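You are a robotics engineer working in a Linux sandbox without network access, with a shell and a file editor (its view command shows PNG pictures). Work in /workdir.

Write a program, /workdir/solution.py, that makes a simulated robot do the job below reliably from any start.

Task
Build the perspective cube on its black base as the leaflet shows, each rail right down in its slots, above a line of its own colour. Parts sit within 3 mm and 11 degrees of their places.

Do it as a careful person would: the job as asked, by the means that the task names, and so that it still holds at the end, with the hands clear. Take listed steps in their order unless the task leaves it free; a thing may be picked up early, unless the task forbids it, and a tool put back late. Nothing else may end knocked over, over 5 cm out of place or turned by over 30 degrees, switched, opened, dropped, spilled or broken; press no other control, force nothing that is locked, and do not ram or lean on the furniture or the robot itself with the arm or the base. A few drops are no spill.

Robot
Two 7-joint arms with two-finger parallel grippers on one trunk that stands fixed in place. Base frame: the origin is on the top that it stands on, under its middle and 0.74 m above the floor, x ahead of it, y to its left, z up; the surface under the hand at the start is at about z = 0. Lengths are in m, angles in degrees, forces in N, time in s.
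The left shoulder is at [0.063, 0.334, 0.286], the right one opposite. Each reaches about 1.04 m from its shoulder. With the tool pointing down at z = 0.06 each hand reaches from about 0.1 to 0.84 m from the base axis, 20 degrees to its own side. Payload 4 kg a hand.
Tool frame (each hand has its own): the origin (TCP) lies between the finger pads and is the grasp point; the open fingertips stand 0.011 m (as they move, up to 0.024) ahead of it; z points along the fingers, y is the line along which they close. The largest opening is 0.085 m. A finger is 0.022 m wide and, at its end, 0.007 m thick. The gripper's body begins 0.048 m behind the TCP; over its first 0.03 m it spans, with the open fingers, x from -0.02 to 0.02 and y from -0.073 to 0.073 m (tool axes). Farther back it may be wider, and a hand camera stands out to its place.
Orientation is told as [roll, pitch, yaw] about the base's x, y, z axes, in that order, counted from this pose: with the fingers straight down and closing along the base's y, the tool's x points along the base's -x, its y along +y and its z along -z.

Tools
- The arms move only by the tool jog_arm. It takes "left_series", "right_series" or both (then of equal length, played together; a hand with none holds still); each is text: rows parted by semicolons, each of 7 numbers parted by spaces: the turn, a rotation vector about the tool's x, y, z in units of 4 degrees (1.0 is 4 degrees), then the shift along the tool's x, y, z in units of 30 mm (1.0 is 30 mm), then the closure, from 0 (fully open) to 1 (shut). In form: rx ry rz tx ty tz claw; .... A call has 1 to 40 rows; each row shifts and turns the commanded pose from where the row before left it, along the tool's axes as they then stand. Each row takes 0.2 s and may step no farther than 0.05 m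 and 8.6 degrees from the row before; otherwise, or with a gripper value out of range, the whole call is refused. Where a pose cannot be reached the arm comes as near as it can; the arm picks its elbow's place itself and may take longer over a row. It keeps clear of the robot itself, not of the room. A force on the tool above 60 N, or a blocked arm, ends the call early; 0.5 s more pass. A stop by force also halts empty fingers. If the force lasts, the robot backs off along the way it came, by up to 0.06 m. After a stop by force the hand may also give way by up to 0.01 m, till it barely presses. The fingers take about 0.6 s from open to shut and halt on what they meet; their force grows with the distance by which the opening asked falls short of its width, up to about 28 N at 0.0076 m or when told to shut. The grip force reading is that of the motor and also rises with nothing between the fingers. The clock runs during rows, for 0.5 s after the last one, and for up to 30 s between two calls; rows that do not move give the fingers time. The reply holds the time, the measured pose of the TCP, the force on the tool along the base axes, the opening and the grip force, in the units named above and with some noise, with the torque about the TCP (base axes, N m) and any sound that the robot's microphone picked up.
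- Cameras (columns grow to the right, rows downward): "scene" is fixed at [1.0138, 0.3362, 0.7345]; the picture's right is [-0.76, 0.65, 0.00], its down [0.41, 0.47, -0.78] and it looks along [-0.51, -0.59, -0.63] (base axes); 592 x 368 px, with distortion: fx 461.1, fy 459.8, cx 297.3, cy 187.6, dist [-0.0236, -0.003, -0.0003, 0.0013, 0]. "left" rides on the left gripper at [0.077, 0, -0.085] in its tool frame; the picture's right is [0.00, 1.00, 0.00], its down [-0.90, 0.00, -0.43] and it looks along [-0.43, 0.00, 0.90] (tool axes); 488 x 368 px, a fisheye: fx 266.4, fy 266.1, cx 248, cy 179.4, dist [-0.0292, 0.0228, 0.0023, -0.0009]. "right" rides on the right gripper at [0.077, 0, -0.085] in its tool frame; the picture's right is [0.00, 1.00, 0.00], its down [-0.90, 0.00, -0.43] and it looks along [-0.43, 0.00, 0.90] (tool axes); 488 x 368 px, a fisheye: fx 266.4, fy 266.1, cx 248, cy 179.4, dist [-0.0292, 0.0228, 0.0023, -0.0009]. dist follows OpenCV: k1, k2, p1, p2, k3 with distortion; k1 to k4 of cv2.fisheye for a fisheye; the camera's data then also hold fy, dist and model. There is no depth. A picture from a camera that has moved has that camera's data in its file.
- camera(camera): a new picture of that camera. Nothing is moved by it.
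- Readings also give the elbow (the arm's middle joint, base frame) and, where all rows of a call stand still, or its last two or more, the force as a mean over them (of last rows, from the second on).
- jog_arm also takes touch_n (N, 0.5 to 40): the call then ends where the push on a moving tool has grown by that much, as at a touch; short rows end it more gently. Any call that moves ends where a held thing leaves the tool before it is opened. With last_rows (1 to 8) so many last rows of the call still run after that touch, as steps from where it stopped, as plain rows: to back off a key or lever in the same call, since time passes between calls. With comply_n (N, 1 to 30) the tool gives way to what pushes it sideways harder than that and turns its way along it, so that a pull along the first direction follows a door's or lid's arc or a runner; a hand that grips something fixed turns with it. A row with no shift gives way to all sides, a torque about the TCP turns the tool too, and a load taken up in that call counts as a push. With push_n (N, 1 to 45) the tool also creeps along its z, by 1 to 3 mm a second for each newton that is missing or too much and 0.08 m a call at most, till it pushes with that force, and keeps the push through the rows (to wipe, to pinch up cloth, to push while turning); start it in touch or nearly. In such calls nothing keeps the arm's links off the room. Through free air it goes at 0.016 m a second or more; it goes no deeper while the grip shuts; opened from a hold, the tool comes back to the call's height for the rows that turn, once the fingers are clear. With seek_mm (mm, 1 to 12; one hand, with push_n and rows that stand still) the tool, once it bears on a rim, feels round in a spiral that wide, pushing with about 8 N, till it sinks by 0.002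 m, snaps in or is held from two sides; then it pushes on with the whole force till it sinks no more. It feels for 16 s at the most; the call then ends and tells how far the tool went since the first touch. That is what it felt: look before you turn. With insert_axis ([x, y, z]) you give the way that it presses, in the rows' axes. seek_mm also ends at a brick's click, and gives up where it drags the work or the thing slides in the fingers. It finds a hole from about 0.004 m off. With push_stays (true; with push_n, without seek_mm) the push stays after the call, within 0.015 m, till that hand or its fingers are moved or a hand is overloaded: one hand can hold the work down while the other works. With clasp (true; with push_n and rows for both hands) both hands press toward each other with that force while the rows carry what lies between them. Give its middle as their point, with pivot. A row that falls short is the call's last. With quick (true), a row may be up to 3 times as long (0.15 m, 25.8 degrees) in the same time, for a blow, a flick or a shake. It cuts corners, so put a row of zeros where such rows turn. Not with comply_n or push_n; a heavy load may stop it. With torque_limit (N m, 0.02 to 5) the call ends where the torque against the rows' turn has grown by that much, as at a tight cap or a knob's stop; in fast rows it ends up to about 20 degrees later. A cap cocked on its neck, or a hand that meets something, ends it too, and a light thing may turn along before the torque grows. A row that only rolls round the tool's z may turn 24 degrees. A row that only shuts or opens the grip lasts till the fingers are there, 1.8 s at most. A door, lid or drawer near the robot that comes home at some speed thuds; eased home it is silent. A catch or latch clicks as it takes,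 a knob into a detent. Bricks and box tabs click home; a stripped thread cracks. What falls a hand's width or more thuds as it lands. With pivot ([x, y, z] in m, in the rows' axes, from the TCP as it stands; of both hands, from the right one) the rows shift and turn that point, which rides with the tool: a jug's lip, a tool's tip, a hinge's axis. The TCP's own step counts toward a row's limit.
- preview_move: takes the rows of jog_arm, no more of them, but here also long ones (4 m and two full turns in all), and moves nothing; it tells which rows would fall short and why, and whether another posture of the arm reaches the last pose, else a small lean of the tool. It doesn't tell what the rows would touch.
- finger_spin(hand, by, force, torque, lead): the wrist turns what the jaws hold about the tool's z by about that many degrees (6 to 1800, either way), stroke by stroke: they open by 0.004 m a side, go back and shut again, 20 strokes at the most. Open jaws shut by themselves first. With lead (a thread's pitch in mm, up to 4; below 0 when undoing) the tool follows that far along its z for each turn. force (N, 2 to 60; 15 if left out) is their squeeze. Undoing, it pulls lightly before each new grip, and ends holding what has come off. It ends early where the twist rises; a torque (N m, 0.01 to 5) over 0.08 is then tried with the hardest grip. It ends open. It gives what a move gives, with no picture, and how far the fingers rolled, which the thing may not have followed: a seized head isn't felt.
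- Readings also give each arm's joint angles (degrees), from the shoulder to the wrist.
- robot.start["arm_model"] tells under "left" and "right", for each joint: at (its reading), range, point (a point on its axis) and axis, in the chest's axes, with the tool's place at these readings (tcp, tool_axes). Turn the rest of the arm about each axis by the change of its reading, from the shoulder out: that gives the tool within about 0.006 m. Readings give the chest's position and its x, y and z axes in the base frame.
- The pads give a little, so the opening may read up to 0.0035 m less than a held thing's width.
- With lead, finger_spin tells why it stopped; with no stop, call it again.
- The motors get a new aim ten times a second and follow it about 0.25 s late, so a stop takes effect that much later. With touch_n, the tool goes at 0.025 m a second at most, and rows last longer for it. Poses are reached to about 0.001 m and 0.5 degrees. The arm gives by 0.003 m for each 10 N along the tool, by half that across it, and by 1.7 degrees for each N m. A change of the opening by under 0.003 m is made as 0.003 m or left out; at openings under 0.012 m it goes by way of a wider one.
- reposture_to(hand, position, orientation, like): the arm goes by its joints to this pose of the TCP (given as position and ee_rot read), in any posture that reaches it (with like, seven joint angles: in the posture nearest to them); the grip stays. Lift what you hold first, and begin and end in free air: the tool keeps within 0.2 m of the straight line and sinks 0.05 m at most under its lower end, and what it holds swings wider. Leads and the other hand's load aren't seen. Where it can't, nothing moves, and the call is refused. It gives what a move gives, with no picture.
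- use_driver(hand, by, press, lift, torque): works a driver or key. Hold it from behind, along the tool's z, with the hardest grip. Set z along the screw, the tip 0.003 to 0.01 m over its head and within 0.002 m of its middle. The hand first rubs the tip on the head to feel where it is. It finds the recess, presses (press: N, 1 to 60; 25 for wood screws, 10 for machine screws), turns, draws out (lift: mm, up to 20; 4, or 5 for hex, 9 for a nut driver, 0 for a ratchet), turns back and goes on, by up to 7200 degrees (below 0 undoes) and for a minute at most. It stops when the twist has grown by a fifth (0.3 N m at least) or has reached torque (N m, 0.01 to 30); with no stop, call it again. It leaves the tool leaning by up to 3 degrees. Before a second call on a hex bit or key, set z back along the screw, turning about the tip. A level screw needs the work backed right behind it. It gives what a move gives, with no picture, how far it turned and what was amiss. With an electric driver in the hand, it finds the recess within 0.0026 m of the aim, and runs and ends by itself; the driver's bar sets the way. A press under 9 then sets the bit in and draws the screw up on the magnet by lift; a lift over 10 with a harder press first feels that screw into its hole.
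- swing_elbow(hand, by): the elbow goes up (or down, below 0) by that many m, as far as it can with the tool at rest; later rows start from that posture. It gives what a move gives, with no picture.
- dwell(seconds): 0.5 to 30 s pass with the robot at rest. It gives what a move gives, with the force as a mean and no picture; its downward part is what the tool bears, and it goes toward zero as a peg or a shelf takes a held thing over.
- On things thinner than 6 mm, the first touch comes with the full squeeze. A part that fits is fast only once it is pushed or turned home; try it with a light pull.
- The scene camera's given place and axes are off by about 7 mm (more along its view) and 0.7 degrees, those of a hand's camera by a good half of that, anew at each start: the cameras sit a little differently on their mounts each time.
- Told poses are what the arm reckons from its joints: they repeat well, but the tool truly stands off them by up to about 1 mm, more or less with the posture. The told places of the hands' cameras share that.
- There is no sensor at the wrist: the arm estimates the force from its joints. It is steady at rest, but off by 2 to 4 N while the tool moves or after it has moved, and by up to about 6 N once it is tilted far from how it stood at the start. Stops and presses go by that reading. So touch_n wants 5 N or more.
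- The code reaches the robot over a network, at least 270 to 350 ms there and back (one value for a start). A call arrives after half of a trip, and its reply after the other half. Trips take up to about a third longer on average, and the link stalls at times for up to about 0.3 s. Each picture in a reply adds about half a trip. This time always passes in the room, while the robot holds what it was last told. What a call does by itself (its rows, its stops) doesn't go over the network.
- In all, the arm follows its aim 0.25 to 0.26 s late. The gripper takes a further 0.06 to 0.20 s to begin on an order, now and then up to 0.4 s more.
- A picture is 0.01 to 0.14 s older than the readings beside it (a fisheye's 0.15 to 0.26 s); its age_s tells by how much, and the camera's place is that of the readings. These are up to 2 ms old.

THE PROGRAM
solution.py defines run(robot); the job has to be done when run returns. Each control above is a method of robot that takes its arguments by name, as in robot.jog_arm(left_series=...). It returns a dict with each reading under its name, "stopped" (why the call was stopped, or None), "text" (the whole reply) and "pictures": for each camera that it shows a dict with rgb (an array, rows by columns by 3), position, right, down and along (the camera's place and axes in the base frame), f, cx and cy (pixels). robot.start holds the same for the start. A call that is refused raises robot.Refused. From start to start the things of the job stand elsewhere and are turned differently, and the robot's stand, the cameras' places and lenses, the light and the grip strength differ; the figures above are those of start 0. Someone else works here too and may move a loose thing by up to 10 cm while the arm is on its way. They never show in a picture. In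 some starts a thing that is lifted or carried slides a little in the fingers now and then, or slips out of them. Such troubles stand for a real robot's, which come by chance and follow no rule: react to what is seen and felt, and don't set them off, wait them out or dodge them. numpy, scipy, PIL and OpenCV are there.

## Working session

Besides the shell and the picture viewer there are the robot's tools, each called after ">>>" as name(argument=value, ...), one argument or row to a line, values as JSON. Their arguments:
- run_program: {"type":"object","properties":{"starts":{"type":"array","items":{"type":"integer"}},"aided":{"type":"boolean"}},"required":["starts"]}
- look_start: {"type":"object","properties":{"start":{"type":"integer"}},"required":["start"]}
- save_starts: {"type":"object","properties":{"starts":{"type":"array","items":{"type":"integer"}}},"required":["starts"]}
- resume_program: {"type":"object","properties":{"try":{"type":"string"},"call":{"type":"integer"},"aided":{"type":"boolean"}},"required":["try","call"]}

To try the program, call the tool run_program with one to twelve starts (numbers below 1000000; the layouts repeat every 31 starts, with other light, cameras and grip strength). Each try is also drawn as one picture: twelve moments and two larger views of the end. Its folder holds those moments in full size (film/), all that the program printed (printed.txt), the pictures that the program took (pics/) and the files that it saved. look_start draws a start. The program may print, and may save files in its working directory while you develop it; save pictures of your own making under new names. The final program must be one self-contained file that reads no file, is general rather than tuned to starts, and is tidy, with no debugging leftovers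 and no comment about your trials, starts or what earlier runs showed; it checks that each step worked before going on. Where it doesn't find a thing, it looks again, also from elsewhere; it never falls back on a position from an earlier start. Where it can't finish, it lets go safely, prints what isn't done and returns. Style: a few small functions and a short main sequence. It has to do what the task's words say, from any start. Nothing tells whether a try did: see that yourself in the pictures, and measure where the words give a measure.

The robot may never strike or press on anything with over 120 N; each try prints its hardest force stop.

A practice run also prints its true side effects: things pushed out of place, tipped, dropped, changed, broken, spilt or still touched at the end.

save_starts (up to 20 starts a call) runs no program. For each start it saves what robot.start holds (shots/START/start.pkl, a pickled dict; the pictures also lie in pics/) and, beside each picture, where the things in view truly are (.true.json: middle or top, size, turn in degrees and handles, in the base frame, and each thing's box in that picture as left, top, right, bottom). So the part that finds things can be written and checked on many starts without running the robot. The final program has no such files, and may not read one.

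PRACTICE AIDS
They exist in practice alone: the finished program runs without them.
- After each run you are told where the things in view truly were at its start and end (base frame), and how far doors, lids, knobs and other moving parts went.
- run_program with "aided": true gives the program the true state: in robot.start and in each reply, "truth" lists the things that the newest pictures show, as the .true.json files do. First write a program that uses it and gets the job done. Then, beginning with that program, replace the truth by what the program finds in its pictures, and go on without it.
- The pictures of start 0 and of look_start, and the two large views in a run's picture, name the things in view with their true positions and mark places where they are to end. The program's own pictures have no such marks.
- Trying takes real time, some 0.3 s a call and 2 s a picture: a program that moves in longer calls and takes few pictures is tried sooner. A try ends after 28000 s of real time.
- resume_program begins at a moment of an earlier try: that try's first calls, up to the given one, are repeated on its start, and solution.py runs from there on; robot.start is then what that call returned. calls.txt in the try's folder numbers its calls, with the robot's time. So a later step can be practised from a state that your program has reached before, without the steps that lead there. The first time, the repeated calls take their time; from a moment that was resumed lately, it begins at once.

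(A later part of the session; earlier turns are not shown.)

```bash
cd /workdir && cat src/70_job.py src/80_main.py src/90_debug.py; cat dev.py
```

```text
# ---------------------------------------------------------------- the cube

@dataclass(eq=False)
class Seat:
    """A place in the cube. Its anchors are points on the parts of the seats that bear it."""
    name: str
    kind: str
    on_base: np.ndarray
    anchors: list
    depth: float
    part: Part = None

    def pose(self, base):
        pose = base.pose @ self.on_base
        if self.anchors:
            points = np.array([apply(seat.part.pose, MM * np.array(point)) for seat, point in self.anchors])
            pose[:2, 3] = points.mean(axis=0)[:2]
            if len(points) == 2:
                x, y, _ = points[1] - points[0]
                pose[:3, :3] = turn(z=np.degrees(np.arctan2(y, x)))[:3, :3]
        return pose


def leaflet_order():
    """The seats in the order of the leaflet: blocks, rails, posts, top blocks, top rails."""
    def at(k, x, z):
        return turn(z=90 * k) @ shift(x * MM, -PITCH * MM, z * MM)

    def rails(name, blocks, z):
        return [Seat("%s %s rail %d" % (name, kind, k + 1), kind, at(k, 0, z),
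                     [(blocks[k], (15, 0, 0)), (blocks[(k + 1) % 4], (0, 15, 0))], 0.028)
                for k, kind in ((0, "green"), (2, "green"), (1, "red"), (3, "red"))]

    feet = [Seat("bottom block %d" % (k + 1), "block", at(k, -PITCH, 20), [], 0.014) for k in range(4)]
    posts = [Seat("post %d" % (k + 1), "blue", at(k, -PITCH, 105), [(feet[k], (0, 0, 20))], 0.014) for k in range(4)]
    tops = [Seat("top block %d" % (k + 1), "block", at(k, -PITCH, 190), [(posts[k], (0, 0, 75))], 0.014) for k in range(4)]
    return feet + rails("bottom", feet, 21) + posts + tops + rails("top", tops, 191)


# ---------------------------------------------------------------- choosing a part and a grip

CUBE_TURNS = [turn(*vector) for vector in Rotation.create_group("O").as_rotvec(degrees=True)]
HOVER, PLAY = 0.065, 0.013


def alike(kind):
    """The turns that leave a part looking the same."""
    if kind == "block":
        return [turn()]
    return [t for t in CUBE_TURNS if np.allclose(np.abs(t[:3, :3]) @ SHAPES[kind].half, SHAPES[kind].half)
            and (kind == "blue" or abs(t[2, 2]) > 0.5)]


def thickness(kind):
    return 0.040 if kind == "block" else 0.018


def grips(kind):
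    """Poses of the fingertips' middle on a part as it stands in the cube."""
    yaws = (0, 90, 180, 270) if kind in ("block", "blue") else (0, 180)
    return [shift(z=0.035 if kind == "blue" else 0) @ turn(z=yaw) @ turn(y=pitch) @ DOWN
            for yaw in yaws for pitch in (0, -10, -20, -30, -38, -45, 10, 20, 30, 45, 60)]


def tool_grip(kind, pose, tips):
    """The tool's pose on a part, as deep as the fingers can go without touching what it lies on."""
    corner = apply(pose @ tips, [(-0.011, 0, 0), (0.011, 0, 0)])[:, 2].min()
    spare = corner - apply(pose, SHAPES[kind].cloud)[:, 2].min() - 0.003
    depth = min(0.001 if kind == "block" else 0.006, spare / max(-(pose @ tips)[2, 2], 0.3))
    return tips @ shift(z=depth - fingertip(thickness(kind)))


def strain(bench, kind, tool, cloud):
    """How awkward it is to work at a tool pose; infinite where it can't be done."""
    tilt, poses = angle(-tool[2, 2]), (tool, shift(z=0.03) @ tool, tool @ shift(z=-HOVER))
    if tilt > 62 or abs(tool[2, 1]) > 0.45:
        return np.inf
    margin = min(map(bench.hand.margin, poses))
    room = min(bench.room(pose, thickness(kind) + PLAY, cloud) for pose in poses) if margin > 0 else 0
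    if room < 0.001:
        return np.inf
    return tilt / 10 + tool[2, 0] + 2 * max(0, 1 - margin / 20) ** 2 + 8 * max(0, 1 - room / 0.02) ** 2


def choose(bench, kind, target):
    """The loose part, and the tool's pose on it, that is easiest to bring to a target pose."""
    cloud, options = bench.obstacles(), []
    sets = [(strain(bench, kind, target @ tool_grip(kind, target, tips), cloud), tips) for tips in grips(kind)]
    sets = sorted((entry for entry in sets if entry[0] < np.inf), key=lambda entry: entry[0])
    for part in [part for part in bench.loose if part.kind == kind]:
        cloud = bench.obstacles(part)
        for (cost, tips), way in product(sets, alike(kind)):
            if not options or cost < min(option[0] for option in options):
                grip = tool_grip(kind, part.pose @ way, tips)
                cost += strain(bench, kind, part.pose @ way @ grip, cloud) + 3 * norm(part.centre - target[:3, 3])
                options += [(cost, part, way, grip)] * bool(cost < np.inf)
    if not options:
        raise Setback("no %s part lies where it can be taken" % kind)
    cost, part, way, grip = min(options, key=lambda option: option[0])
    part.pose = part.pose @ way
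    note("chose", show(part), "cost %.1f" % cost, "pitch %.0f" % np.degrees(np.arcsin((target @ grip)[2, 0])), "yaw %.0f" % heading(target @ grip))  #DBG
    return part, grip


# ---------------------------------------------------------------- picking and placing

def recheck(bench, part, view, spread=(4, 4, 1, 0.3, 0.3, 4)):
    """A part as a close view shows it, sought around where it was last seen."""
    offsets = grid((-15, 15, 1), (-15, 15, 1), (0, 0, 1))
    others = [other for other in bench.parts if other is not part]
    guesses = [part] + best_guesses(part.kind, [part.pose], offsets, [view], others)
    return max((refit(guess, [view], others, spread) for guess in guesses), key=lambda fit: fit.quality)


def pick(bench, part, grip):
    hand = bench.hand
    hand.opening = thickness(part.kind) + PLAY
    bench.travel(part.pose @ grip @ shift(z=-HOVER))
    tilt = 0.3 if np.abs(part.pose[2, :3]).max() > 0.999 else 3
    seen = recheck(bench, part, bench.look(), (4, 4, 1, tilt, tilt, 4))
    note("pick", show(seen), "was", show(part), against_truth(seen))  #DBG
    if seen.quality < 0.45:
        bench.loose.remove(part)
        raise Setback("the %s part is no longer there" % part.kind)
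    part.pose = seen.pose
    hand.move(part.pose @ grip @ shift(z=0.008 - HOVER))
    if hand.feel(part.pose @ grip, 8) > 0.004:
        hand.move(part.pose @ grip @ shift(z=-HOVER))
        raise Setback("the fingers met something")
    hand.set_opening(0)
    bench.loose.remove(part)
    bench.held, bench.in_hand = part, inv(grip)
    hand.move(shift(z=0.035) @ hand.pose, pace=0.4)
    check_hold(bench)


def check_hold(bench):
    if abs(bench.hand.width - thickness(bench.held.kind) + 0.0015) > 0.004:
        bench.held = None
        raise Setback("the part is not in the fingers")


def measure_hold(bench, view):
    """Sees how the part sits in the fingers; it may have slid or swung between the pads."""
    part, tool = bench.held, view.tool
    part.pose = tool @ bench.in_hand
    pads = tool @ shift(z=0.015)
    swung = [pads @ turn(y=pitch) @ inv(pads) @ part.pose for pitch in range(-24, 25, 3)]
    offsets = grid((-16, 16, 1), (0, 0, 1), (-10, 16, 1)) @ tool[:3, :3].T
    fits = [refit(guess, [view], [], (2, 0.3, 2, 0.3, 2, 0.3), about=pads)
            for guess in [part] + best_guesses(part.kind, swung, offsets, [view], [])]
    best = max(fits, key=lambda fit: fit.quality + 0.04 * (fit is fits[0]))
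    note("hold q%.2f (%.2f) slid" % (best.quality, fits[0].quality), apply(inv(tool), best.centre) / MM - bench.in_hand[:3, 3] / MM, rotvec(inv(tool) @ best.pose @ inv(bench.in_hand)), against_truth(best))  #DBG
    part.pose, bench.in_hand = best.pose, inv(tool) @ best.pose


def measure_bearers(bench, seat, view):
    """Sees exactly where the parts are that the held part is to go on."""
    others = bench.parts + [bench.held]
    for part in [bearer.part for bearer, _ in seat.anchors] or [bench.base]:
        if part.kind == "blue":
            seen = refit(part, [view], others, (1, 1, 0.2, 1, 1, 2), about=shift(*apply(part.pose, (0, 0, -0.065))))
        else:
            seen = refit(part, [view], others, (1, 1, 0.2, 0.05, 0.05, 0.1 if part is bench.base else 2))
        note("bearer", show(seen), "moved", (seen.centre - part.centre) / MM, against_truth(seen))  #DBG
        part.pose = seen.pose


def insert(bench, seat):
    """Lowers the held part into its seat; returns how far above it the part has stopped."""
    hand = bench.hand
    tool = seat.pose(bench.base) @ inv(bench.in_hand)
    back = -unit(tool[:3, 0] * (1, 1, 0)) * (0.01 if len(seat.anchors) == 2 else 0.025)
    bench.travel(shift(*back[:2], seat.depth + 0.025) @ tool)
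    check_hold(bench)
    view = bench.look()
    measure_hold(bench, view)
    measure_bearers(bench, seat, view)
    tool = seat.pose(bench.base) @ inv(bench.in_hand)
    hand.move(shift(z=seat.depth + 0.012) @ tool, shift(z=seat.depth + 0.005) @ tool)
    hand.feel(shift(z=-0.003) @ tool, 12)
    return hand.pose[2, 3] - tool[2, 3]


def release(bench):
    """Lets go of the held part where it is, and looks at it from above."""
    hand, part = bench.hand, bench.held
    part.pose, bench.held = hand.pose @ bench.in_hand, None
    hand.set_opening(thickness(part.kind) + 2 * PLAY)
    hand.move(shift(z=HOVER) @ hand.pose, pace=0.6)
    return part, bench.look()


def fill(bench, seat):
    part, grip = choose(bench, seat.kind, seat.pose(bench.base))
    pick(bench, part, grip)
    for _ in range(3):
        short = insert(bench, seat)
        note("short %.1f" % (short / MM))  #DBG
        if short < 0.003:
            break
        bench.hand.move(shift(z=seat.depth + 0.012 - short) @ bench.hand.pose, pace=0.3)
    else:
        raise Setback("it does not go in")
    part, view = release(bench)
    seen = recheck(bench, part, view, (2, 2, 2, 1, 1, 3))
    target = bench.base.pose @ seat.on_base
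    note("placed", show(seen), "off", (seen.centre - target[:3, 3]) / MM, rotvec(seen.pose @ inv(target)), against_truth(seen))  #DBG
    part.pose = shift(*seen.centre[:2], target[2, 3]) @ shift(*-seen.centre) @ seen.pose
    seat.part = part
    bench.built.append(part)


def run(robot):
    left, bench = Hand(robot, "left"), Bench(robot)
    left.move(left.from_polar(15, 0.36, 0.4, 60))
    bench.hand.move(bench.raised(bench.hand.pose, 0.32))
    survey(bench)
    for seat in leaflet_order():
        note("=====", seat.name)  #DBG
        fill(bench, seat)
    bench.hand.move(bench.raised(bench.hand.pose, 0.36))


import pickle, traceback
np.set_printoptions(precision=2, suppress=True, linewidth=200)
LOG, TRUTH, LINES = [], [], []
NAME = {"block": "corner block", "red": "red rail", "green": "green rail"}


def note(*a):
    LINES.append(" ".join(map(str, a)))


def show(p):
    return "%s %s yaw %.1f tilt %.1f q%.2f" % (p.kind, np.round(p.centre / MM, 1), np.degrees(np.arctan2(p.pose[1, 0], p.pose[0, 0])), angle(np.abs(p.pose[2, 2])), p.quality)


def against_truth(p):
    ts = [t for t in TRUTH if t["name"] == NAME.get(p.kind)]
    if not ts:
        return ""
    t = min(ts, key=lambda t: norm(p.centre - t["centre"]))
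    m = 360 if p.kind == "block" else 180
    return "TRUTH err %s yaw %.1f tilt %s" % (np.round((p.centre - t["centre"]) / MM, 1), (np.degrees(np.arctan2(p.pose[1, 0], p.pose[0, 0])) - t["yaw"] + m / 2) % m - m / 2, t["tilt"])


def keep(bench, picture):
    pk = lambda ps: [(p.kind, p.pose.copy()) for p in ps if p is not None]
    LOG.append(dict(lens={k: v for k, v in picture.items() if k != "rgb"}, call=Spy.calls, tool=bench.hand.pose.copy(), mount=bench.mount.copy(), width=bench.hand.width, base=pk([bench.base]), built=pk(bench.built), loose=pk(bench.loose), leaflet=pk(bench.leaflet), held=bench.held and (bench.held.kind, bench.in_hand.copy()), truth=list(TRUTH)))
    note("look", len(LOG) - 1)


class Spy:
    calls = 0

    def __init__(self, robot):
        self.robot, self.start, self.Refused = robot, robot.start, robot.Refused

    def __getattr__(self, name):
        def call(**k):
            r = getattr(self.robot, name)(**k)
            Spy.calls += 1
            if name == "camera" and r.get("truth") is not None:
                TRUTH[:] = r["truth"]
            for word in ("thud", "click", "crack", "left the", "slid"):
                if word in r.get("text", ""):
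                    note("HEARD", [l for l in r["text"].split("\n") if word in l][0][:200])
            return r
        return call


real_run = run


def run(robot):
    try:
        real_run(Spy(robot))
    except Exception:
        note(traceback.format_exc())
        print(traceback.format_exc()[-600:])
    finally:
        open("notes.txt", "w").write("\n".join(LINES))
        pickle.dump(LOG, open("log.pkl", "wb"))
import glob,pickle,time,sys
exec(''.join(open(f).read() for f in sorted(glob.glob('/workdir/src/[0-8]*.py'))))
np.set_printoptions(precision=2,suppress=True,linewidth=170)
TOLD=shift(.0764,.0001,-.0849); TOLD[:3,:3]=[[0,-.90255,-.43058],[1,0,0],[0,-.43058,.90255]]
def draw_boxes(im,view,pose,boxes,z=1,col=(0,255,255)):
    for c in boxes:
        for e in box_edges(c):
            q=apply(inv(view.camera)@pose,np.linspace(*e,12)); q=q[q[:,2]>0.005]
            if len(q)>1: cv2.polylines(im,[((view.project(q)+.5)*z*16-8).astype(np.int32)],False,col,1,cv2.LINE_AA,4)
def bgr(view,z=1): return cv2.resize(view.lens['rgb'][...,::-1].copy(),None,fx=z,fy=z,interpolation=cv2.INTER_CUBIC)
def tile(ims,cols,name='v/a.png'):
    ims=list(ims); h=max(i.shape[0] for i in ims); w=max(i.shape[1] for i in ims)
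    ims=[cv2.copyMakeBorder(i,0,h-i.shape[0],0,w-i.shape[1],0) for i in ims]
    while len(ims)%cols: ims.append(ims[0]*0)
    cv2.imwrite(name,np.vstack([np.hstack(ims[k:k+cols]) for k in range(0,len(ims),cols)]))
def note(*a): pass
def lean(a): return angle(a[2])
NAME={'block':'corner block','red':'red rail','green':'green rail'}
def show(p): return "%s %s yaw %.1f tilt %.1f q%.2f" % (p.kind, np.round(p.centre / MM, 1), np.degrees(np.arctan2(p.pose[1, 0], p.pose[0, 0])), angle(np.abs(p.pose[2, 2])), p.quality)
def against_truth(p): return ''
class Run:
    def __init__(s,d):
        s.d=glob.glob(f'/workdir/runs/{d}*')[0]; s.log=pickle.load(open(s.d+'/log.pkl','rb'))
        s.files=sorted(glob.glob(s.d+'/pics/*_right.png'),key=lambda f:int(f.split('/')[-1].split('_')[0]))[-len(s.log):]
        s.notes=open(s.d+'/notes.txt').read().split('\n'); s.mount=s.log[-1]['mount']
    def view(s,i):
        e=s.log[i]; return View(dict(e['lens'],rgb=cv2.imread(s.files[i])[...,::-1].copy()),e['tool'],s.mount.copy(),e['width'])
    def after(s,i):
        k=s.notes.index('look %d'%i); return s.notes[k+1] if k+1<len(s.notes) else ''
    def parts(s,i,*keys): return [Part(*p) for k in (keys or ('base','built','loose','leaflet')) for p in s.log[i][k]]
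    def bench(s,i):
        class R: start=pickle.load(open('/workdir/shots/3/start.pkl','rb'))
        b=Bench(R); b.mount=s.mount; b.base=s.parts(i,'base')[0]; b.built=s.parts(i,'built'); b.loose=s.parts(i,'loose'); b.leaflet=s.parts(i,'leaflet'); b.hand.pose=s.log[i]['tool']; return b
def draw_part(im,view,part,others=(),z=1,col=(255,255,0)):
    _,px,_=view.outline(part,others,inv(view.camera)@part.pose)
    for p in (px+.5)*z-.5: cv2.circle(im,(int(round(p[0]*16)),int(round(p[1]*16))),12,col,-1,cv2.LINE_AA,4)
```

View /workdir/runs/009_start3/film.png

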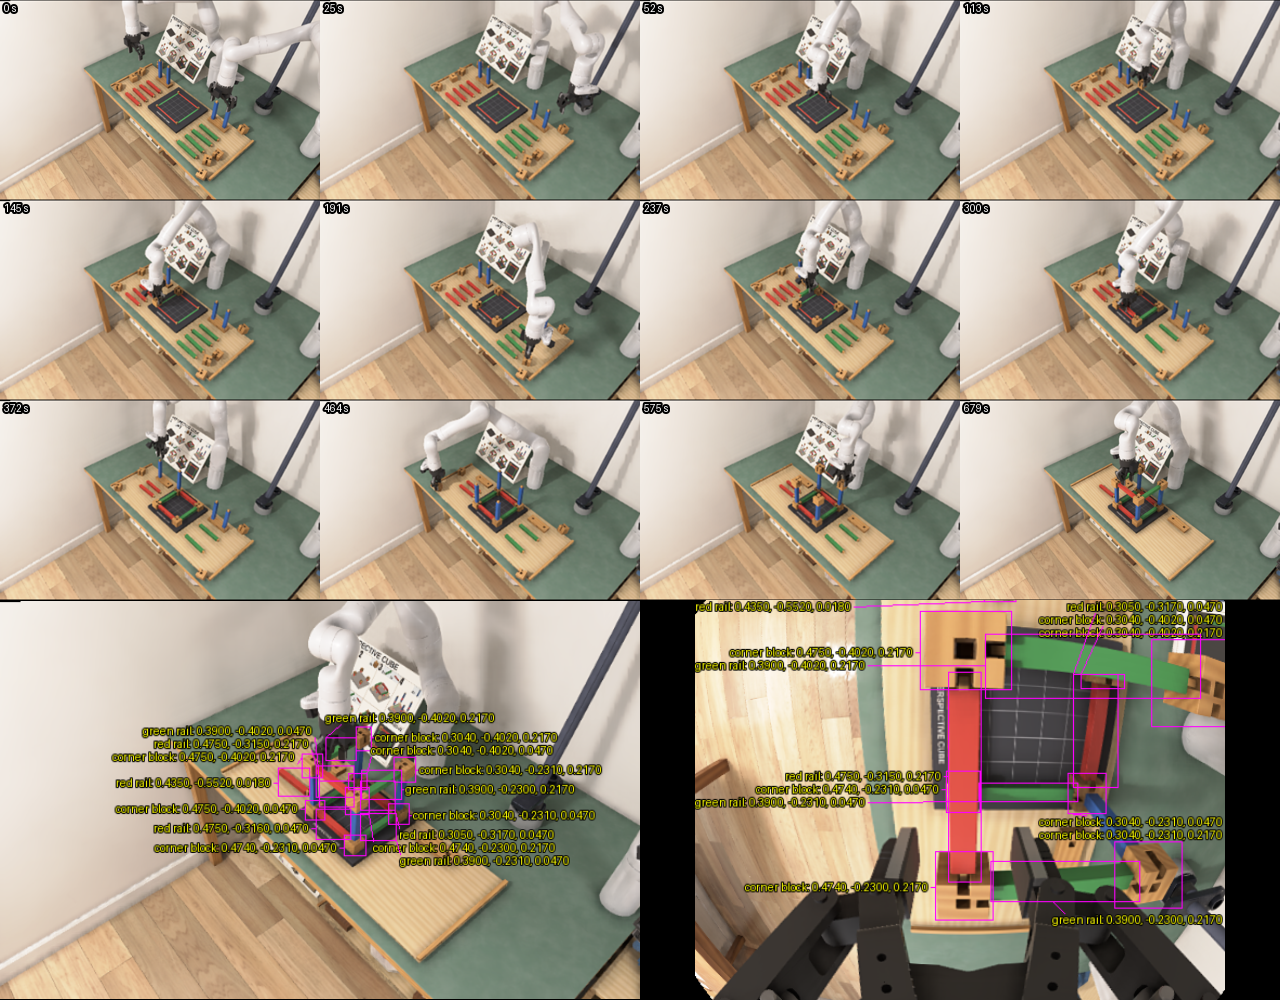

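```bash
cd /workdir && ls; ls runs runs/009_start3 start0/pics; grep -v "^look\|^jog" runs/009_start3/notes.txt | cut -c1-170 | head -80
```

```text
__pycache__
build.sh
cal.pkl
cal0.pkl
cal0.py
dev.py
dims.py
lib0.py
mont.py
pics
runs
shots
solution.py
src
start0
t1.py
t10.py
t11.py
t2.py
t3.py
t4.py
t5.py
t6.py
t7.py
t8.py
t9.py
v
vis0.py
runs:
003_start0
004_start0
005_start1
006_start10
006_start12
006_start13
006_start15
006_start19
006_start26
006_start27
006_start29
006_start3
006_start30
006_start5
006_start7
007_start3
008_start3
009_start3

runs/009_start3:
calls.txt
film
film.png
log.pkl
notes.txt
pics
printed.txt
solution.py

start0/pics:
000_left.json
000_left.png
000_right.json
000_right.png
000_scene.json
000_scene.png
base base [ 389.5 -316.8   27. ] yaw 0.0 tilt 0.0 q0.77 mount [ 1.77 -2.29 -3.38]
found blue [ 294.6 -126.8   92. ] yaw 2.4 tilt 0.0 q0.69
found blue [ 294.6 -506.7   92.3] yaw -1.8 tilt 0.0 q0.69
found blue [ 294.2 -586.8   91.8] yaw 0.8 tilt 0.0 q0.59
found blue [294.7 -46.9  91.4] yaw 0.8 tilt 0.0 q0.68
found red [ 378.8 -551.5   17.3] yaw 89.1 tilt 0.0 q0.68
found red [ 489.2 -551.8   17.6] yaw 87.9 tilt 0.0 q0.75
found red [ 434.2 -551.8   17.9] yaw 92.1 tilt 0.0 q0.76
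found red [ 544.4 -551.8   18.2] yaw 91.0 tilt 0.0 q0.61
found green [379.5 -81.5  17.6] yaw 89.0 tilt 0.0 q0.79
found green [489.3 -81.6  16.5] yaw 88.0 tilt 0.0 q0.73
found green [434.6 -81.6  17.9] yaw 92.0 tilt 0.0 q0.74
found green [544.9 -81.6  18.1] yaw 91.0 tilt 0.0 q0.67
found block [227.2  29.8  25.8] yaw -102.1 tilt 17.8 q0.69
found block [ 210.2 -689.9   20.6] yaw -46.8 tilt 0.0 q0.61
found block [ 555.3 -684.6   27.9] yaw -52.8 tilt 0.0 q0.64
found block [454.4  48.6  28.1] yaw -85.5 tilt 0.0 q0.69
found block [ 434.2 -690.4   28.6] yaw 176.5 tilt 0.0 q0.65
found block [ 355.2 -707.9   28.8] yaw -67.2 tilt 0.0 q0.63
found block [519.   35.3  28.8] yaw 28.3 tilt 0.0 q0.71
found block [591.4  69.3  25.7] yaw -163.2 tilt 16.7 q0.70
===== bottom block 1
chose block [ 210.2 -689.9   20.6] yaw -46.8 tilt 0.0 q0.61 cost 2.2 pitch -0 yaw -180
pick block [ 212.1 -690.6   22.2] yaw -46.7 tilt 0.1 q0.65 was block [ 210.2 -689.9   20.6] yaw -46.8 tilt 0.0 q0.61 TRUTH err [ 1.1 -0.6  2.2] yaw 0.3 tilt 0
hold q0.77 (0.77) slid [-0.24 -0.22  0.93] [ 0.03  0.94 -0.02] TRUTH err [0.7 0.3 0.3] yaw -0.1 tilt 0
bearer base [ 389.7 -316.6   26.8] yaw 0.0 tilt 0.0 q0.83 moved [ 0.21  0.18 -0.2 ] 
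short 1.0
placed block [ 305.6 -401.6   49.9] yaw 0.0 tilt 0.5 q0.76 off [0.85 0.03 3.06] [-0.24  0.4   0.03] TRUTH err [1.6 0.4 2.9] yaw 0.0 tilt 0
===== bottom block 2
chose block [ 434.2 -690.4   28.6] yaw 176.5 tilt 0.0 q0.65 cost 1.0 pitch -0 yaw -180
pick block [ 434.6 -690.6   29.6] yaw 176.6 tilt 0.0 q0.73 was block [ 434.2 -690.4   28.6] yaw 176.5 tilt 0.0 q0.65 TRUTH err [-0.4  0.4  0.6] yaw 0.6 tilt 0
hold q0.72 (0.72) slid [ 0.5  -0.16 -0.34] [-0.25  1.25  0.21] TRUTH err [1.1 0.  0.6] yaw -0.1 tilt 1
bearer base [ 389.6 -316.9   26.9] yaw 0.0 tilt 0.0 q0.82 moved [-0.16 -0.26  0.06] 
short 1.5
placed block [ 475.5 -401.9   49.4] yaw 90.2 tilt 0.9 q0.74 off [ 0.96 -0.06  2.47] [ 0.   -0.95  0.23] TRUTH err [0.5 0.1 2.4] yaw 0.2 tilt 0
===== bottom block 3
chose block [454.4  48.6  28.1] yaw -85.5 tilt 0.0 q0.69 cost 0.8 pitch 0 yaw 90
pick block [455.4  48.5  29.5] yaw -85.9 tilt 0.1 q0.67 was block [454.4  48.6  28.1] yaw -85.5 tilt 0.0 q0.69 TRUTH err [0.4 0.5 0.5] yaw 0.1 tilt 0
hold q0.61 (0.61) slid [ 0.8  -0.36 -0.17] [-0.02  0.2  -0.07] TRUTH err [ 0.2 -0.4  0.8] yaw 0.5 tilt 0
bearer base [ 389.8 -316.8   27.1] yaw -0.0 tilt 0.0 q0.75 moved [0.25 0.03 0.25] 
short 0.5
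placed block [ 475.  -232.3   49.1] yaw 179.6 tilt 0.2 q0.69 off [ 0.14 -0.4   2.03] [ 0.24 -0.01 -0.4 ] TRUTH err [ 0.  -1.3  2.1] yaw -0.4 tilt 0
===== bottom block 4
chose block [519.   35.3  28.8] yaw 28.3 tilt 0.0 q0.71 cost 1.8 pitch -0 yaw 180
pick block [518.8  35.2  29.3] yaw 29.3 tilt 0.1 q0.70 was block [519.   35.3  28.8] yaw 28.3 tilt 0.0 q0.71 TRUTH err [-0.2  0.2  0.3] yaw 0.3 tilt 0
hold q0.73 (0.73) slid [ 1.13 -0.39  0.68] [ 0.04  1.12 -0.04] TRUTH err [0.3 0.7 0.3] yaw 0.4 tilt 0
bearer base [ 389.6 -316.1   27.1] yaw -0.0 tilt 0.0 q0.81 moved [-0.18  0.7  -0.01] 
short 0.8
placed block [ 305.4 -231.2   49.3] yaw -90.1 tilt 0.6 q0.78 off [ 0.77 -0.02  2.14] [-0.09  0.51 -0.1 ] TRUTH err [ 1.4 -0.2  2.3] yaw -0.1 tilt 0
===== bottom green rail 1
chose green [544.9 -81.6  18.1] yaw -89.0 tilt 0.0 q0.67 cost 1.8 pitch -0 yaw 180
pick green [545.2 -81.6  17.8] yaw -89.1 tilt 0.1 q0.75 was green [544.9 -81.6  18.1] yaw -89.0 tilt 0.0 q0.67 TRUTH err [ 0.2  0.4 -0.2] yaw -0.1 tilt 0
hold q0.67 (0.67) slid [-0.01 -0.37 -1.91] [-0.03  1.25 -0.12] TRUTH err [-0.3  0.8  1.4] yaw 0.1 tilt 1
bearer block [ 304.5 -402.1   46.9] yaw 1.0 tilt 0.5 q0.32 moved [-1.07 -0.56  0.06] TRUTH err [ 0.5 -0.1 -0.1] yaw 1.0 tilt 0
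bearer block [ 474.6 -401.5   47. ] yaw 89.9 tilt 0.9 q0.57 moved [-0.97  0.42  0.06] TRUTH err [-0.4  0.5 -0. ] yaw -1.1 tilt 0
short 0.8
placed green [ 393.9 -401.7   51.8] yaw 0.0 tilt 0.9 q0.76 off [ 4.23 -0.57  3.65] [-0.05 -0.94  0.05] TRUTH err [3.9 0.3 4.8] yaw 0.0 tilt 0
===== bottom green rail 3
chose green [434.6 -81.6  17.9] yaw 92.0 tilt 0.0 q0.74 cost 1.3 pitch -0 yaw 180
pick green [435.1 -81.5  17.8] yaw 92.0 tilt 0.1 q0.72 was green [434.6 -81.6  17.9] yaw 92.0 tilt 0.0 q0.74 TRUTH err [ 0.1  0.5 -0.2] yaw -0.0 tilt 0
hold q0.67 (0.67) slid [ 0.07 -0.35 -2.18] [-0.01  1.47 -0.13] TRUTH err [0.1 1.  1.5] yaw 0.5 tilt 0
bearer block [ 474.5 -230.6   47.1] yaw -179.9 tilt 0.2 q0.58 moved [-0.49  1.63  0.08] TRUTH err [-0.5  0.4  0.1] yaw 0.1 tilt 0
bearer block [ 304.4 -231.1   47.2] yaw -90.5 tilt 0.6 q0.18 moved [-1.01  0.01  0.05] TRUTH err [0.4 0.9 0.2] yaw -0.5 tilt 0
short 0.2
placed green [ 392.7 -230.8   51.1] yaw -179.6 tilt 1.0 q0.76 off [3.05 0.31 3.02] [ 0.06 -1.    0.43] TRUTH err [2.7 0.2 4.1] yaw 0.4 tilt 0
===== bottom red rail 2
chose red [ 544.4 -551.8   18.2] yaw 91.0 tilt 0.0 q0.61 cost 1.4 pitch -0 yaw 90
pick red [ 545.  -551.5   18.1] yaw 91.1 tilt 0.1 q0.66 was red [ 544.4 -551.8   18.2] yaw 91.0 tilt 0.0 q0.61 TRUTH err [-0.   0.5  0.1] yaw 0.1 tilt 0
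hold q0.62 (0.58) slid [ 0.86 -0.51 -3.35] [ 0.   -0.99 -0.03] TRUTH err [0.4 0.  3.4] yaw 0.4 tilt 0
bearer block [ 475.6 -401.6   47. ] yaw 90.4 tilt 0.9 q0.60 moved [ 1.04 -0.04  0.05] TRUTH err [0.6 0.4 0. ] yaw 0.4 tilt 0
bearer block [ 474.7 -230.9   47.1] yaw 179.8 tilt 0.2 q0.44 moved [ 0.16 -0.28 -0.02] TRUTH err [-0.3  0.1  0.1] yaw -0.2 tilt 0
short 2.2
placed red [ 475.2 -317.1   54.6] yaw 90.3 tilt 0.6 q0.77 off [ 0.5  -0.92  6.52] [ 0.64 -0.14  0.26] TRUTH err [ 0.2 -1.1  7.6] yaw 0.3 tilt 0
===== bottom red rail 4
chose red [ 489.2 -551.8   17.6] yaw -92.1 tilt 0.0 q0.75 cost 3.5 pitch -0 yaw -90
pick red [ 489.4 -552.5   17.4] yaw -92.1 tilt 0.1 q0.67 was red [ 489.2 -551.8   17.6] yaw -92.1 tilt 0.0 q0.75 TRUTH err [-0.6 -0.5 -0.6] yaw -0.1 tilt 0
hold q0.62 (0.58) slid [ 0.25 -0.22  5.55] [0.05 0.8  0.08] TRUTH err [-0.8  0.   1.7] yaw -0.1 tilt 1
bearer block [ 303.8 -231.8   47.3] yaw -89.9 tilt 0.6 q0.51 moved [-0.67 -0.65  0.07] TRUTH err [-0.2  0.2  0.3] yaw 0.1 tilt 0
bearer block [ 304.5 -402.    46.9] yaw 0.9 tilt 0.5 q0.47 moved [-0.01  0.17 -0.02] TRUTH err [-0.5  0.  -0.1] yaw 0.9 tilt 0
short 0.5
```

```bash
cd /workdir && python3 -c "
import cv2
a=cv2.imread('start0/pics/000_scene.png'); print(a.shape)
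import glob
print(glob.glob('v/*'))
"; ls shots/0 shots/0/pics; cat shots/0/pics/*scene.true.json | head -c 1500
```

```text
(368, 592, 3)
['v/p1.png', 'v/p10.png', 'v/p3.png', 'v/m2.png', 'v/rail.png', 'v/m0.png', 'v/p5.png', 'v/a.png', 'v/p9.png', 'v/p2.png', 'v/peg.png', 'v/p7.png', 'v/o1.txt', 'v/block.png', 'v/m1.png', 'v/p8.png', 'v/p0.png', 'v/p4.png', 'v/p6.png', 'v/o2.txt', 'v/post.png', 'v/p11.png', 'v/b.png']
shots/0:
pics
start.pkl

shots/0/pics:
000_left.json
000_left.png
000_left.true.json
000_right.json
000_right.png
000_right.true.json
000_scene.json
000_scene.png
000_scene.true.json
{"time_s": 0.0, "things": [{"name": "corner block", "centre": [0.535, -0.632, 0.029], "size": [0.04, 0.04, 0.04], "yaw": -90.0, "tilt": 0, "foot_top_z": [0.009, 0.049], "box": [182, 135, 205, 158]}, {"name": "corner block", "centre": [0.461, -0.653, 0.029], "size": [0.04, 0.04, 0.04], "yaw": 112.0, "tilt": 0, "foot_top_z": [0.009, 0.049], "box": [202, 123, 223, 145]}, {"name": "corner block", "centre": [0.391, -0.653, 0.029], "size": [0.04, 0.04, 0.04], "yaw": 42.0, "tilt": 0, "foot_top_z": [0.009, 0.049], "box": [224, 116, 241, 136]}, {"name": "corner block", "centre": [0.295, -0.632, 0.029], "size": [0.04, 0.04, 0.04], "yaw": 174.0, "tilt": 0, "foot_top_z": [0.009, 0.049], "box": [253, 107, 272, 128]}, {"name": "corner block", "centre": [0.535, 0.098, 0.029], "size": [0.04, 0.04, 0.04], "yaw": -2.0, "tilt": 0, "foot_top_z": [0.009, 0.049], "box": [389, 298, 423, 337]}, {"name": "corner block", "centre": [0.438, 0.099, 0.029], "size": [0.04, 0.04, 0.04], "yaw": 12.0, "tilt": 0, "foot_top_z": [0.009, 0.049], "box": [422, 272, 454, 307]}, {"name": "corner block", "centre": [0.375, 0.098, 0.029], "size": [0.04, 0.04, 0.04], "yaw": -175.0, "tilt": 0, "foot_top_z": [0.009, 0.049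], "box": [442, 256, 473, 290]}, {"name": "corner block", "centre": [0.253, 0.082, 0.029], "size": [0.04, 0.04, 0.04], "yaw": -104.0, "tilt": 0, "foot_top_z": [0.009, 0.049], "box": [467, 225, 498, 255]}, {"name": "red rail", "centre": [0.545, -0.502, 0.018], "size": [0.148, 0.018, 0.018], "yaw": -89.0, "t
```

```bash
cd /workdir && cat t5.py t7.py; cat mont.py
```

```text
exec(open('dev.py').read())
def load(s):
    f=glob.glob(f'runs/00[56]_start{s}/log.pkl')[0]
    log,st=pickle.load(open(f,'rb')); mount=TOLD.copy()
    return [View(p,camera_pose(p)@inv(TOLD),mount,.0853) for n,p,T,t in log],st
if __name__=='__main__':
  cal={}
  for s in (1,3,5,7,10,12,13,19,27,29,30):
    V,st=load(s); t=time.time()
    base=find_base(V[:10]); b0=base.centre.copy(); t1=time.time()
    calibrate(base,V)
    print(s,b0*1e3,base.centre*1e3,round(heading(base.pose),2),round(base.quality,2),(V[0].mount[:3,3]-TOLD[:3,3])*1e3,rotvec(V[0].mount@inv(TOLD)),round(t1-t,1),round(time.time()-t1,1))
    cal[s]=(V[0].mount,base.pose)
  pickle.dump(cal,open('cal.pkl','wb'))
exec(open('t5.py').read().split("if __name__")[0])
cal=pickle.load(open('cal.pkl','rb'))
NAME={'block':'corner block','red':'red rail','green':'green rail'}
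for s in map(int,sys.argv[1:]):
    V,st=load(s); V[0].mount[:]=cal[s][0]; V=V[:10]
    log=pickle.load(open(glob.glob(f'runs/00[56]_start{s}/log.pkl')[0],'rb'))[0]
    truth={tuple(t['centre']):t for l in log for t in l[3]}.values()
    known=[Part('base',cal[s][1])]
    for kind in ('blue','red','green','block'):
        t=time.time(); f=find_parts(kind,V,known,8 if kind=='block' else 4); known+=f
        out=[]
        for p in f:
            if kind=='blue': out.append('z%.1f q%.2f'%(p.centre[2]*1e3,p.quality)); continue
            tt=min((x for x in truth if x['name']==NAME[kind]),key=lambda x:norm(p.centre-x['centre']))
            e=(p.centre-tt['centre'])*1e3; yaw=np.degrees(np.arctan2(p.pose[1,0],p.pose[0,0])); m=360 if kind=='block' else 180
            dy=(yaw-tt['yaw']+m/2)%m-m/2
            out.append(('q%.2f'%p.quality)+(' FALSE%s'%np.round(p.centre,2) if norm(e)>10 else '' if norm(e)<2 and abs(dy)<3 and abs(lean(p.pose[:3,2])-tt['tilt'])<4 else ' e%s y%.0f t%.0f/%d'%(np.round(e,1),dy,lean(p.pose[:3,2]),tt['tilt'])))
        print(s,kind,len(f),'%.1fs'%(time.time()-t),' '.join(out),end='\n' if kind in('green','block') else ' || ')
import cv2,sys,numpy as np
# usage: mont.py out scale cols files...
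out,sc,cols=sys.argv[1],float(sys.argv[2]),int(sys.argv[3])
ims=[]
for f in sys.argv[4:]:
    crop=None
    if ':' in f: f,c=f.split(':'); crop=list(map(int,c.split(',')))
    im=cv2.imread(f)
    if crop: im=im[crop[1]:crop[3],crop[0]:crop[2]]
    im=cv2.resize(im,None,fx=sc,fy=sc,interpolation=cv2.INTER_CUBIC)
    cv2.putText(im,f.split('/')[-1][:-4],(3,14),0,0.5,(0,255,255),1); ims.append(im)
h=max(i.shape[0] for i in ims); w=max(i.shape[1] for i in ims)
ims=[cv2.copyMakeBorder(i,0,h-i.shape[0],0,w-i.shape[1],0) for i in ims]
while len(ims)%cols: ims.append(ims[0]*0)
cv2.imwrite(out,np.vstack([np.hstack(ims[k:k+cols]) for k in range(0,len(ims),cols)]))
```

```bash
cd /workdir && ls runs/009_start3/pics | head -20; ls runs/004_start0/pics runs/003_start0/pics | head -60; python3 mont.py v/a.png 1 4 $(ls runs/009_start3/pics/*_right.png | sort | sed -n 2,16p)
```

```text
000_left.json
000_left.png
000_right.json
000_right.png
000_scene.json
000_scene.png
005_right.json
005_right.png
008_right.json
008_right.png
010_right.json
010_right.png
013_right.json
013_right.png
015_right.json
015_right.png
018_right.json
018_right.png
020_right.json
020_right.png
runs/003_start0/pics:
000_left.json
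000_left.png
000_right.json
000_right.png
000_scene.json
000_scene.png
002_right.json
002_right.png
004_right.json
004_right.png
007_right.json
007_right.png
011_right.json
011_right.png
013_right.json
013_right.png
015_right.json
015_right.png
018_right.json
018_right.png
020_right.json
020_right.png
024_right.json
024_right.png
032_right.json
032_right.png
034_right.json
034_right.png

runs/004_start0/pics:
000_left.json
000_left.png
000_right.json
000_right.png
000_scene.json
000_scene.png
005_right.json
005_right.png
007_right.json
007_right.png
010_right.json
010_right.png
012_right.json
012_right.png
015_right.json
015_right.png
017_right.json
017_right.png
020_right.json
020_right.png
022_right.json
022_right.png
025_right.json
025_right.png
027_right.json
027_right.png
030_right.json
030_right.png
032_right.json
```

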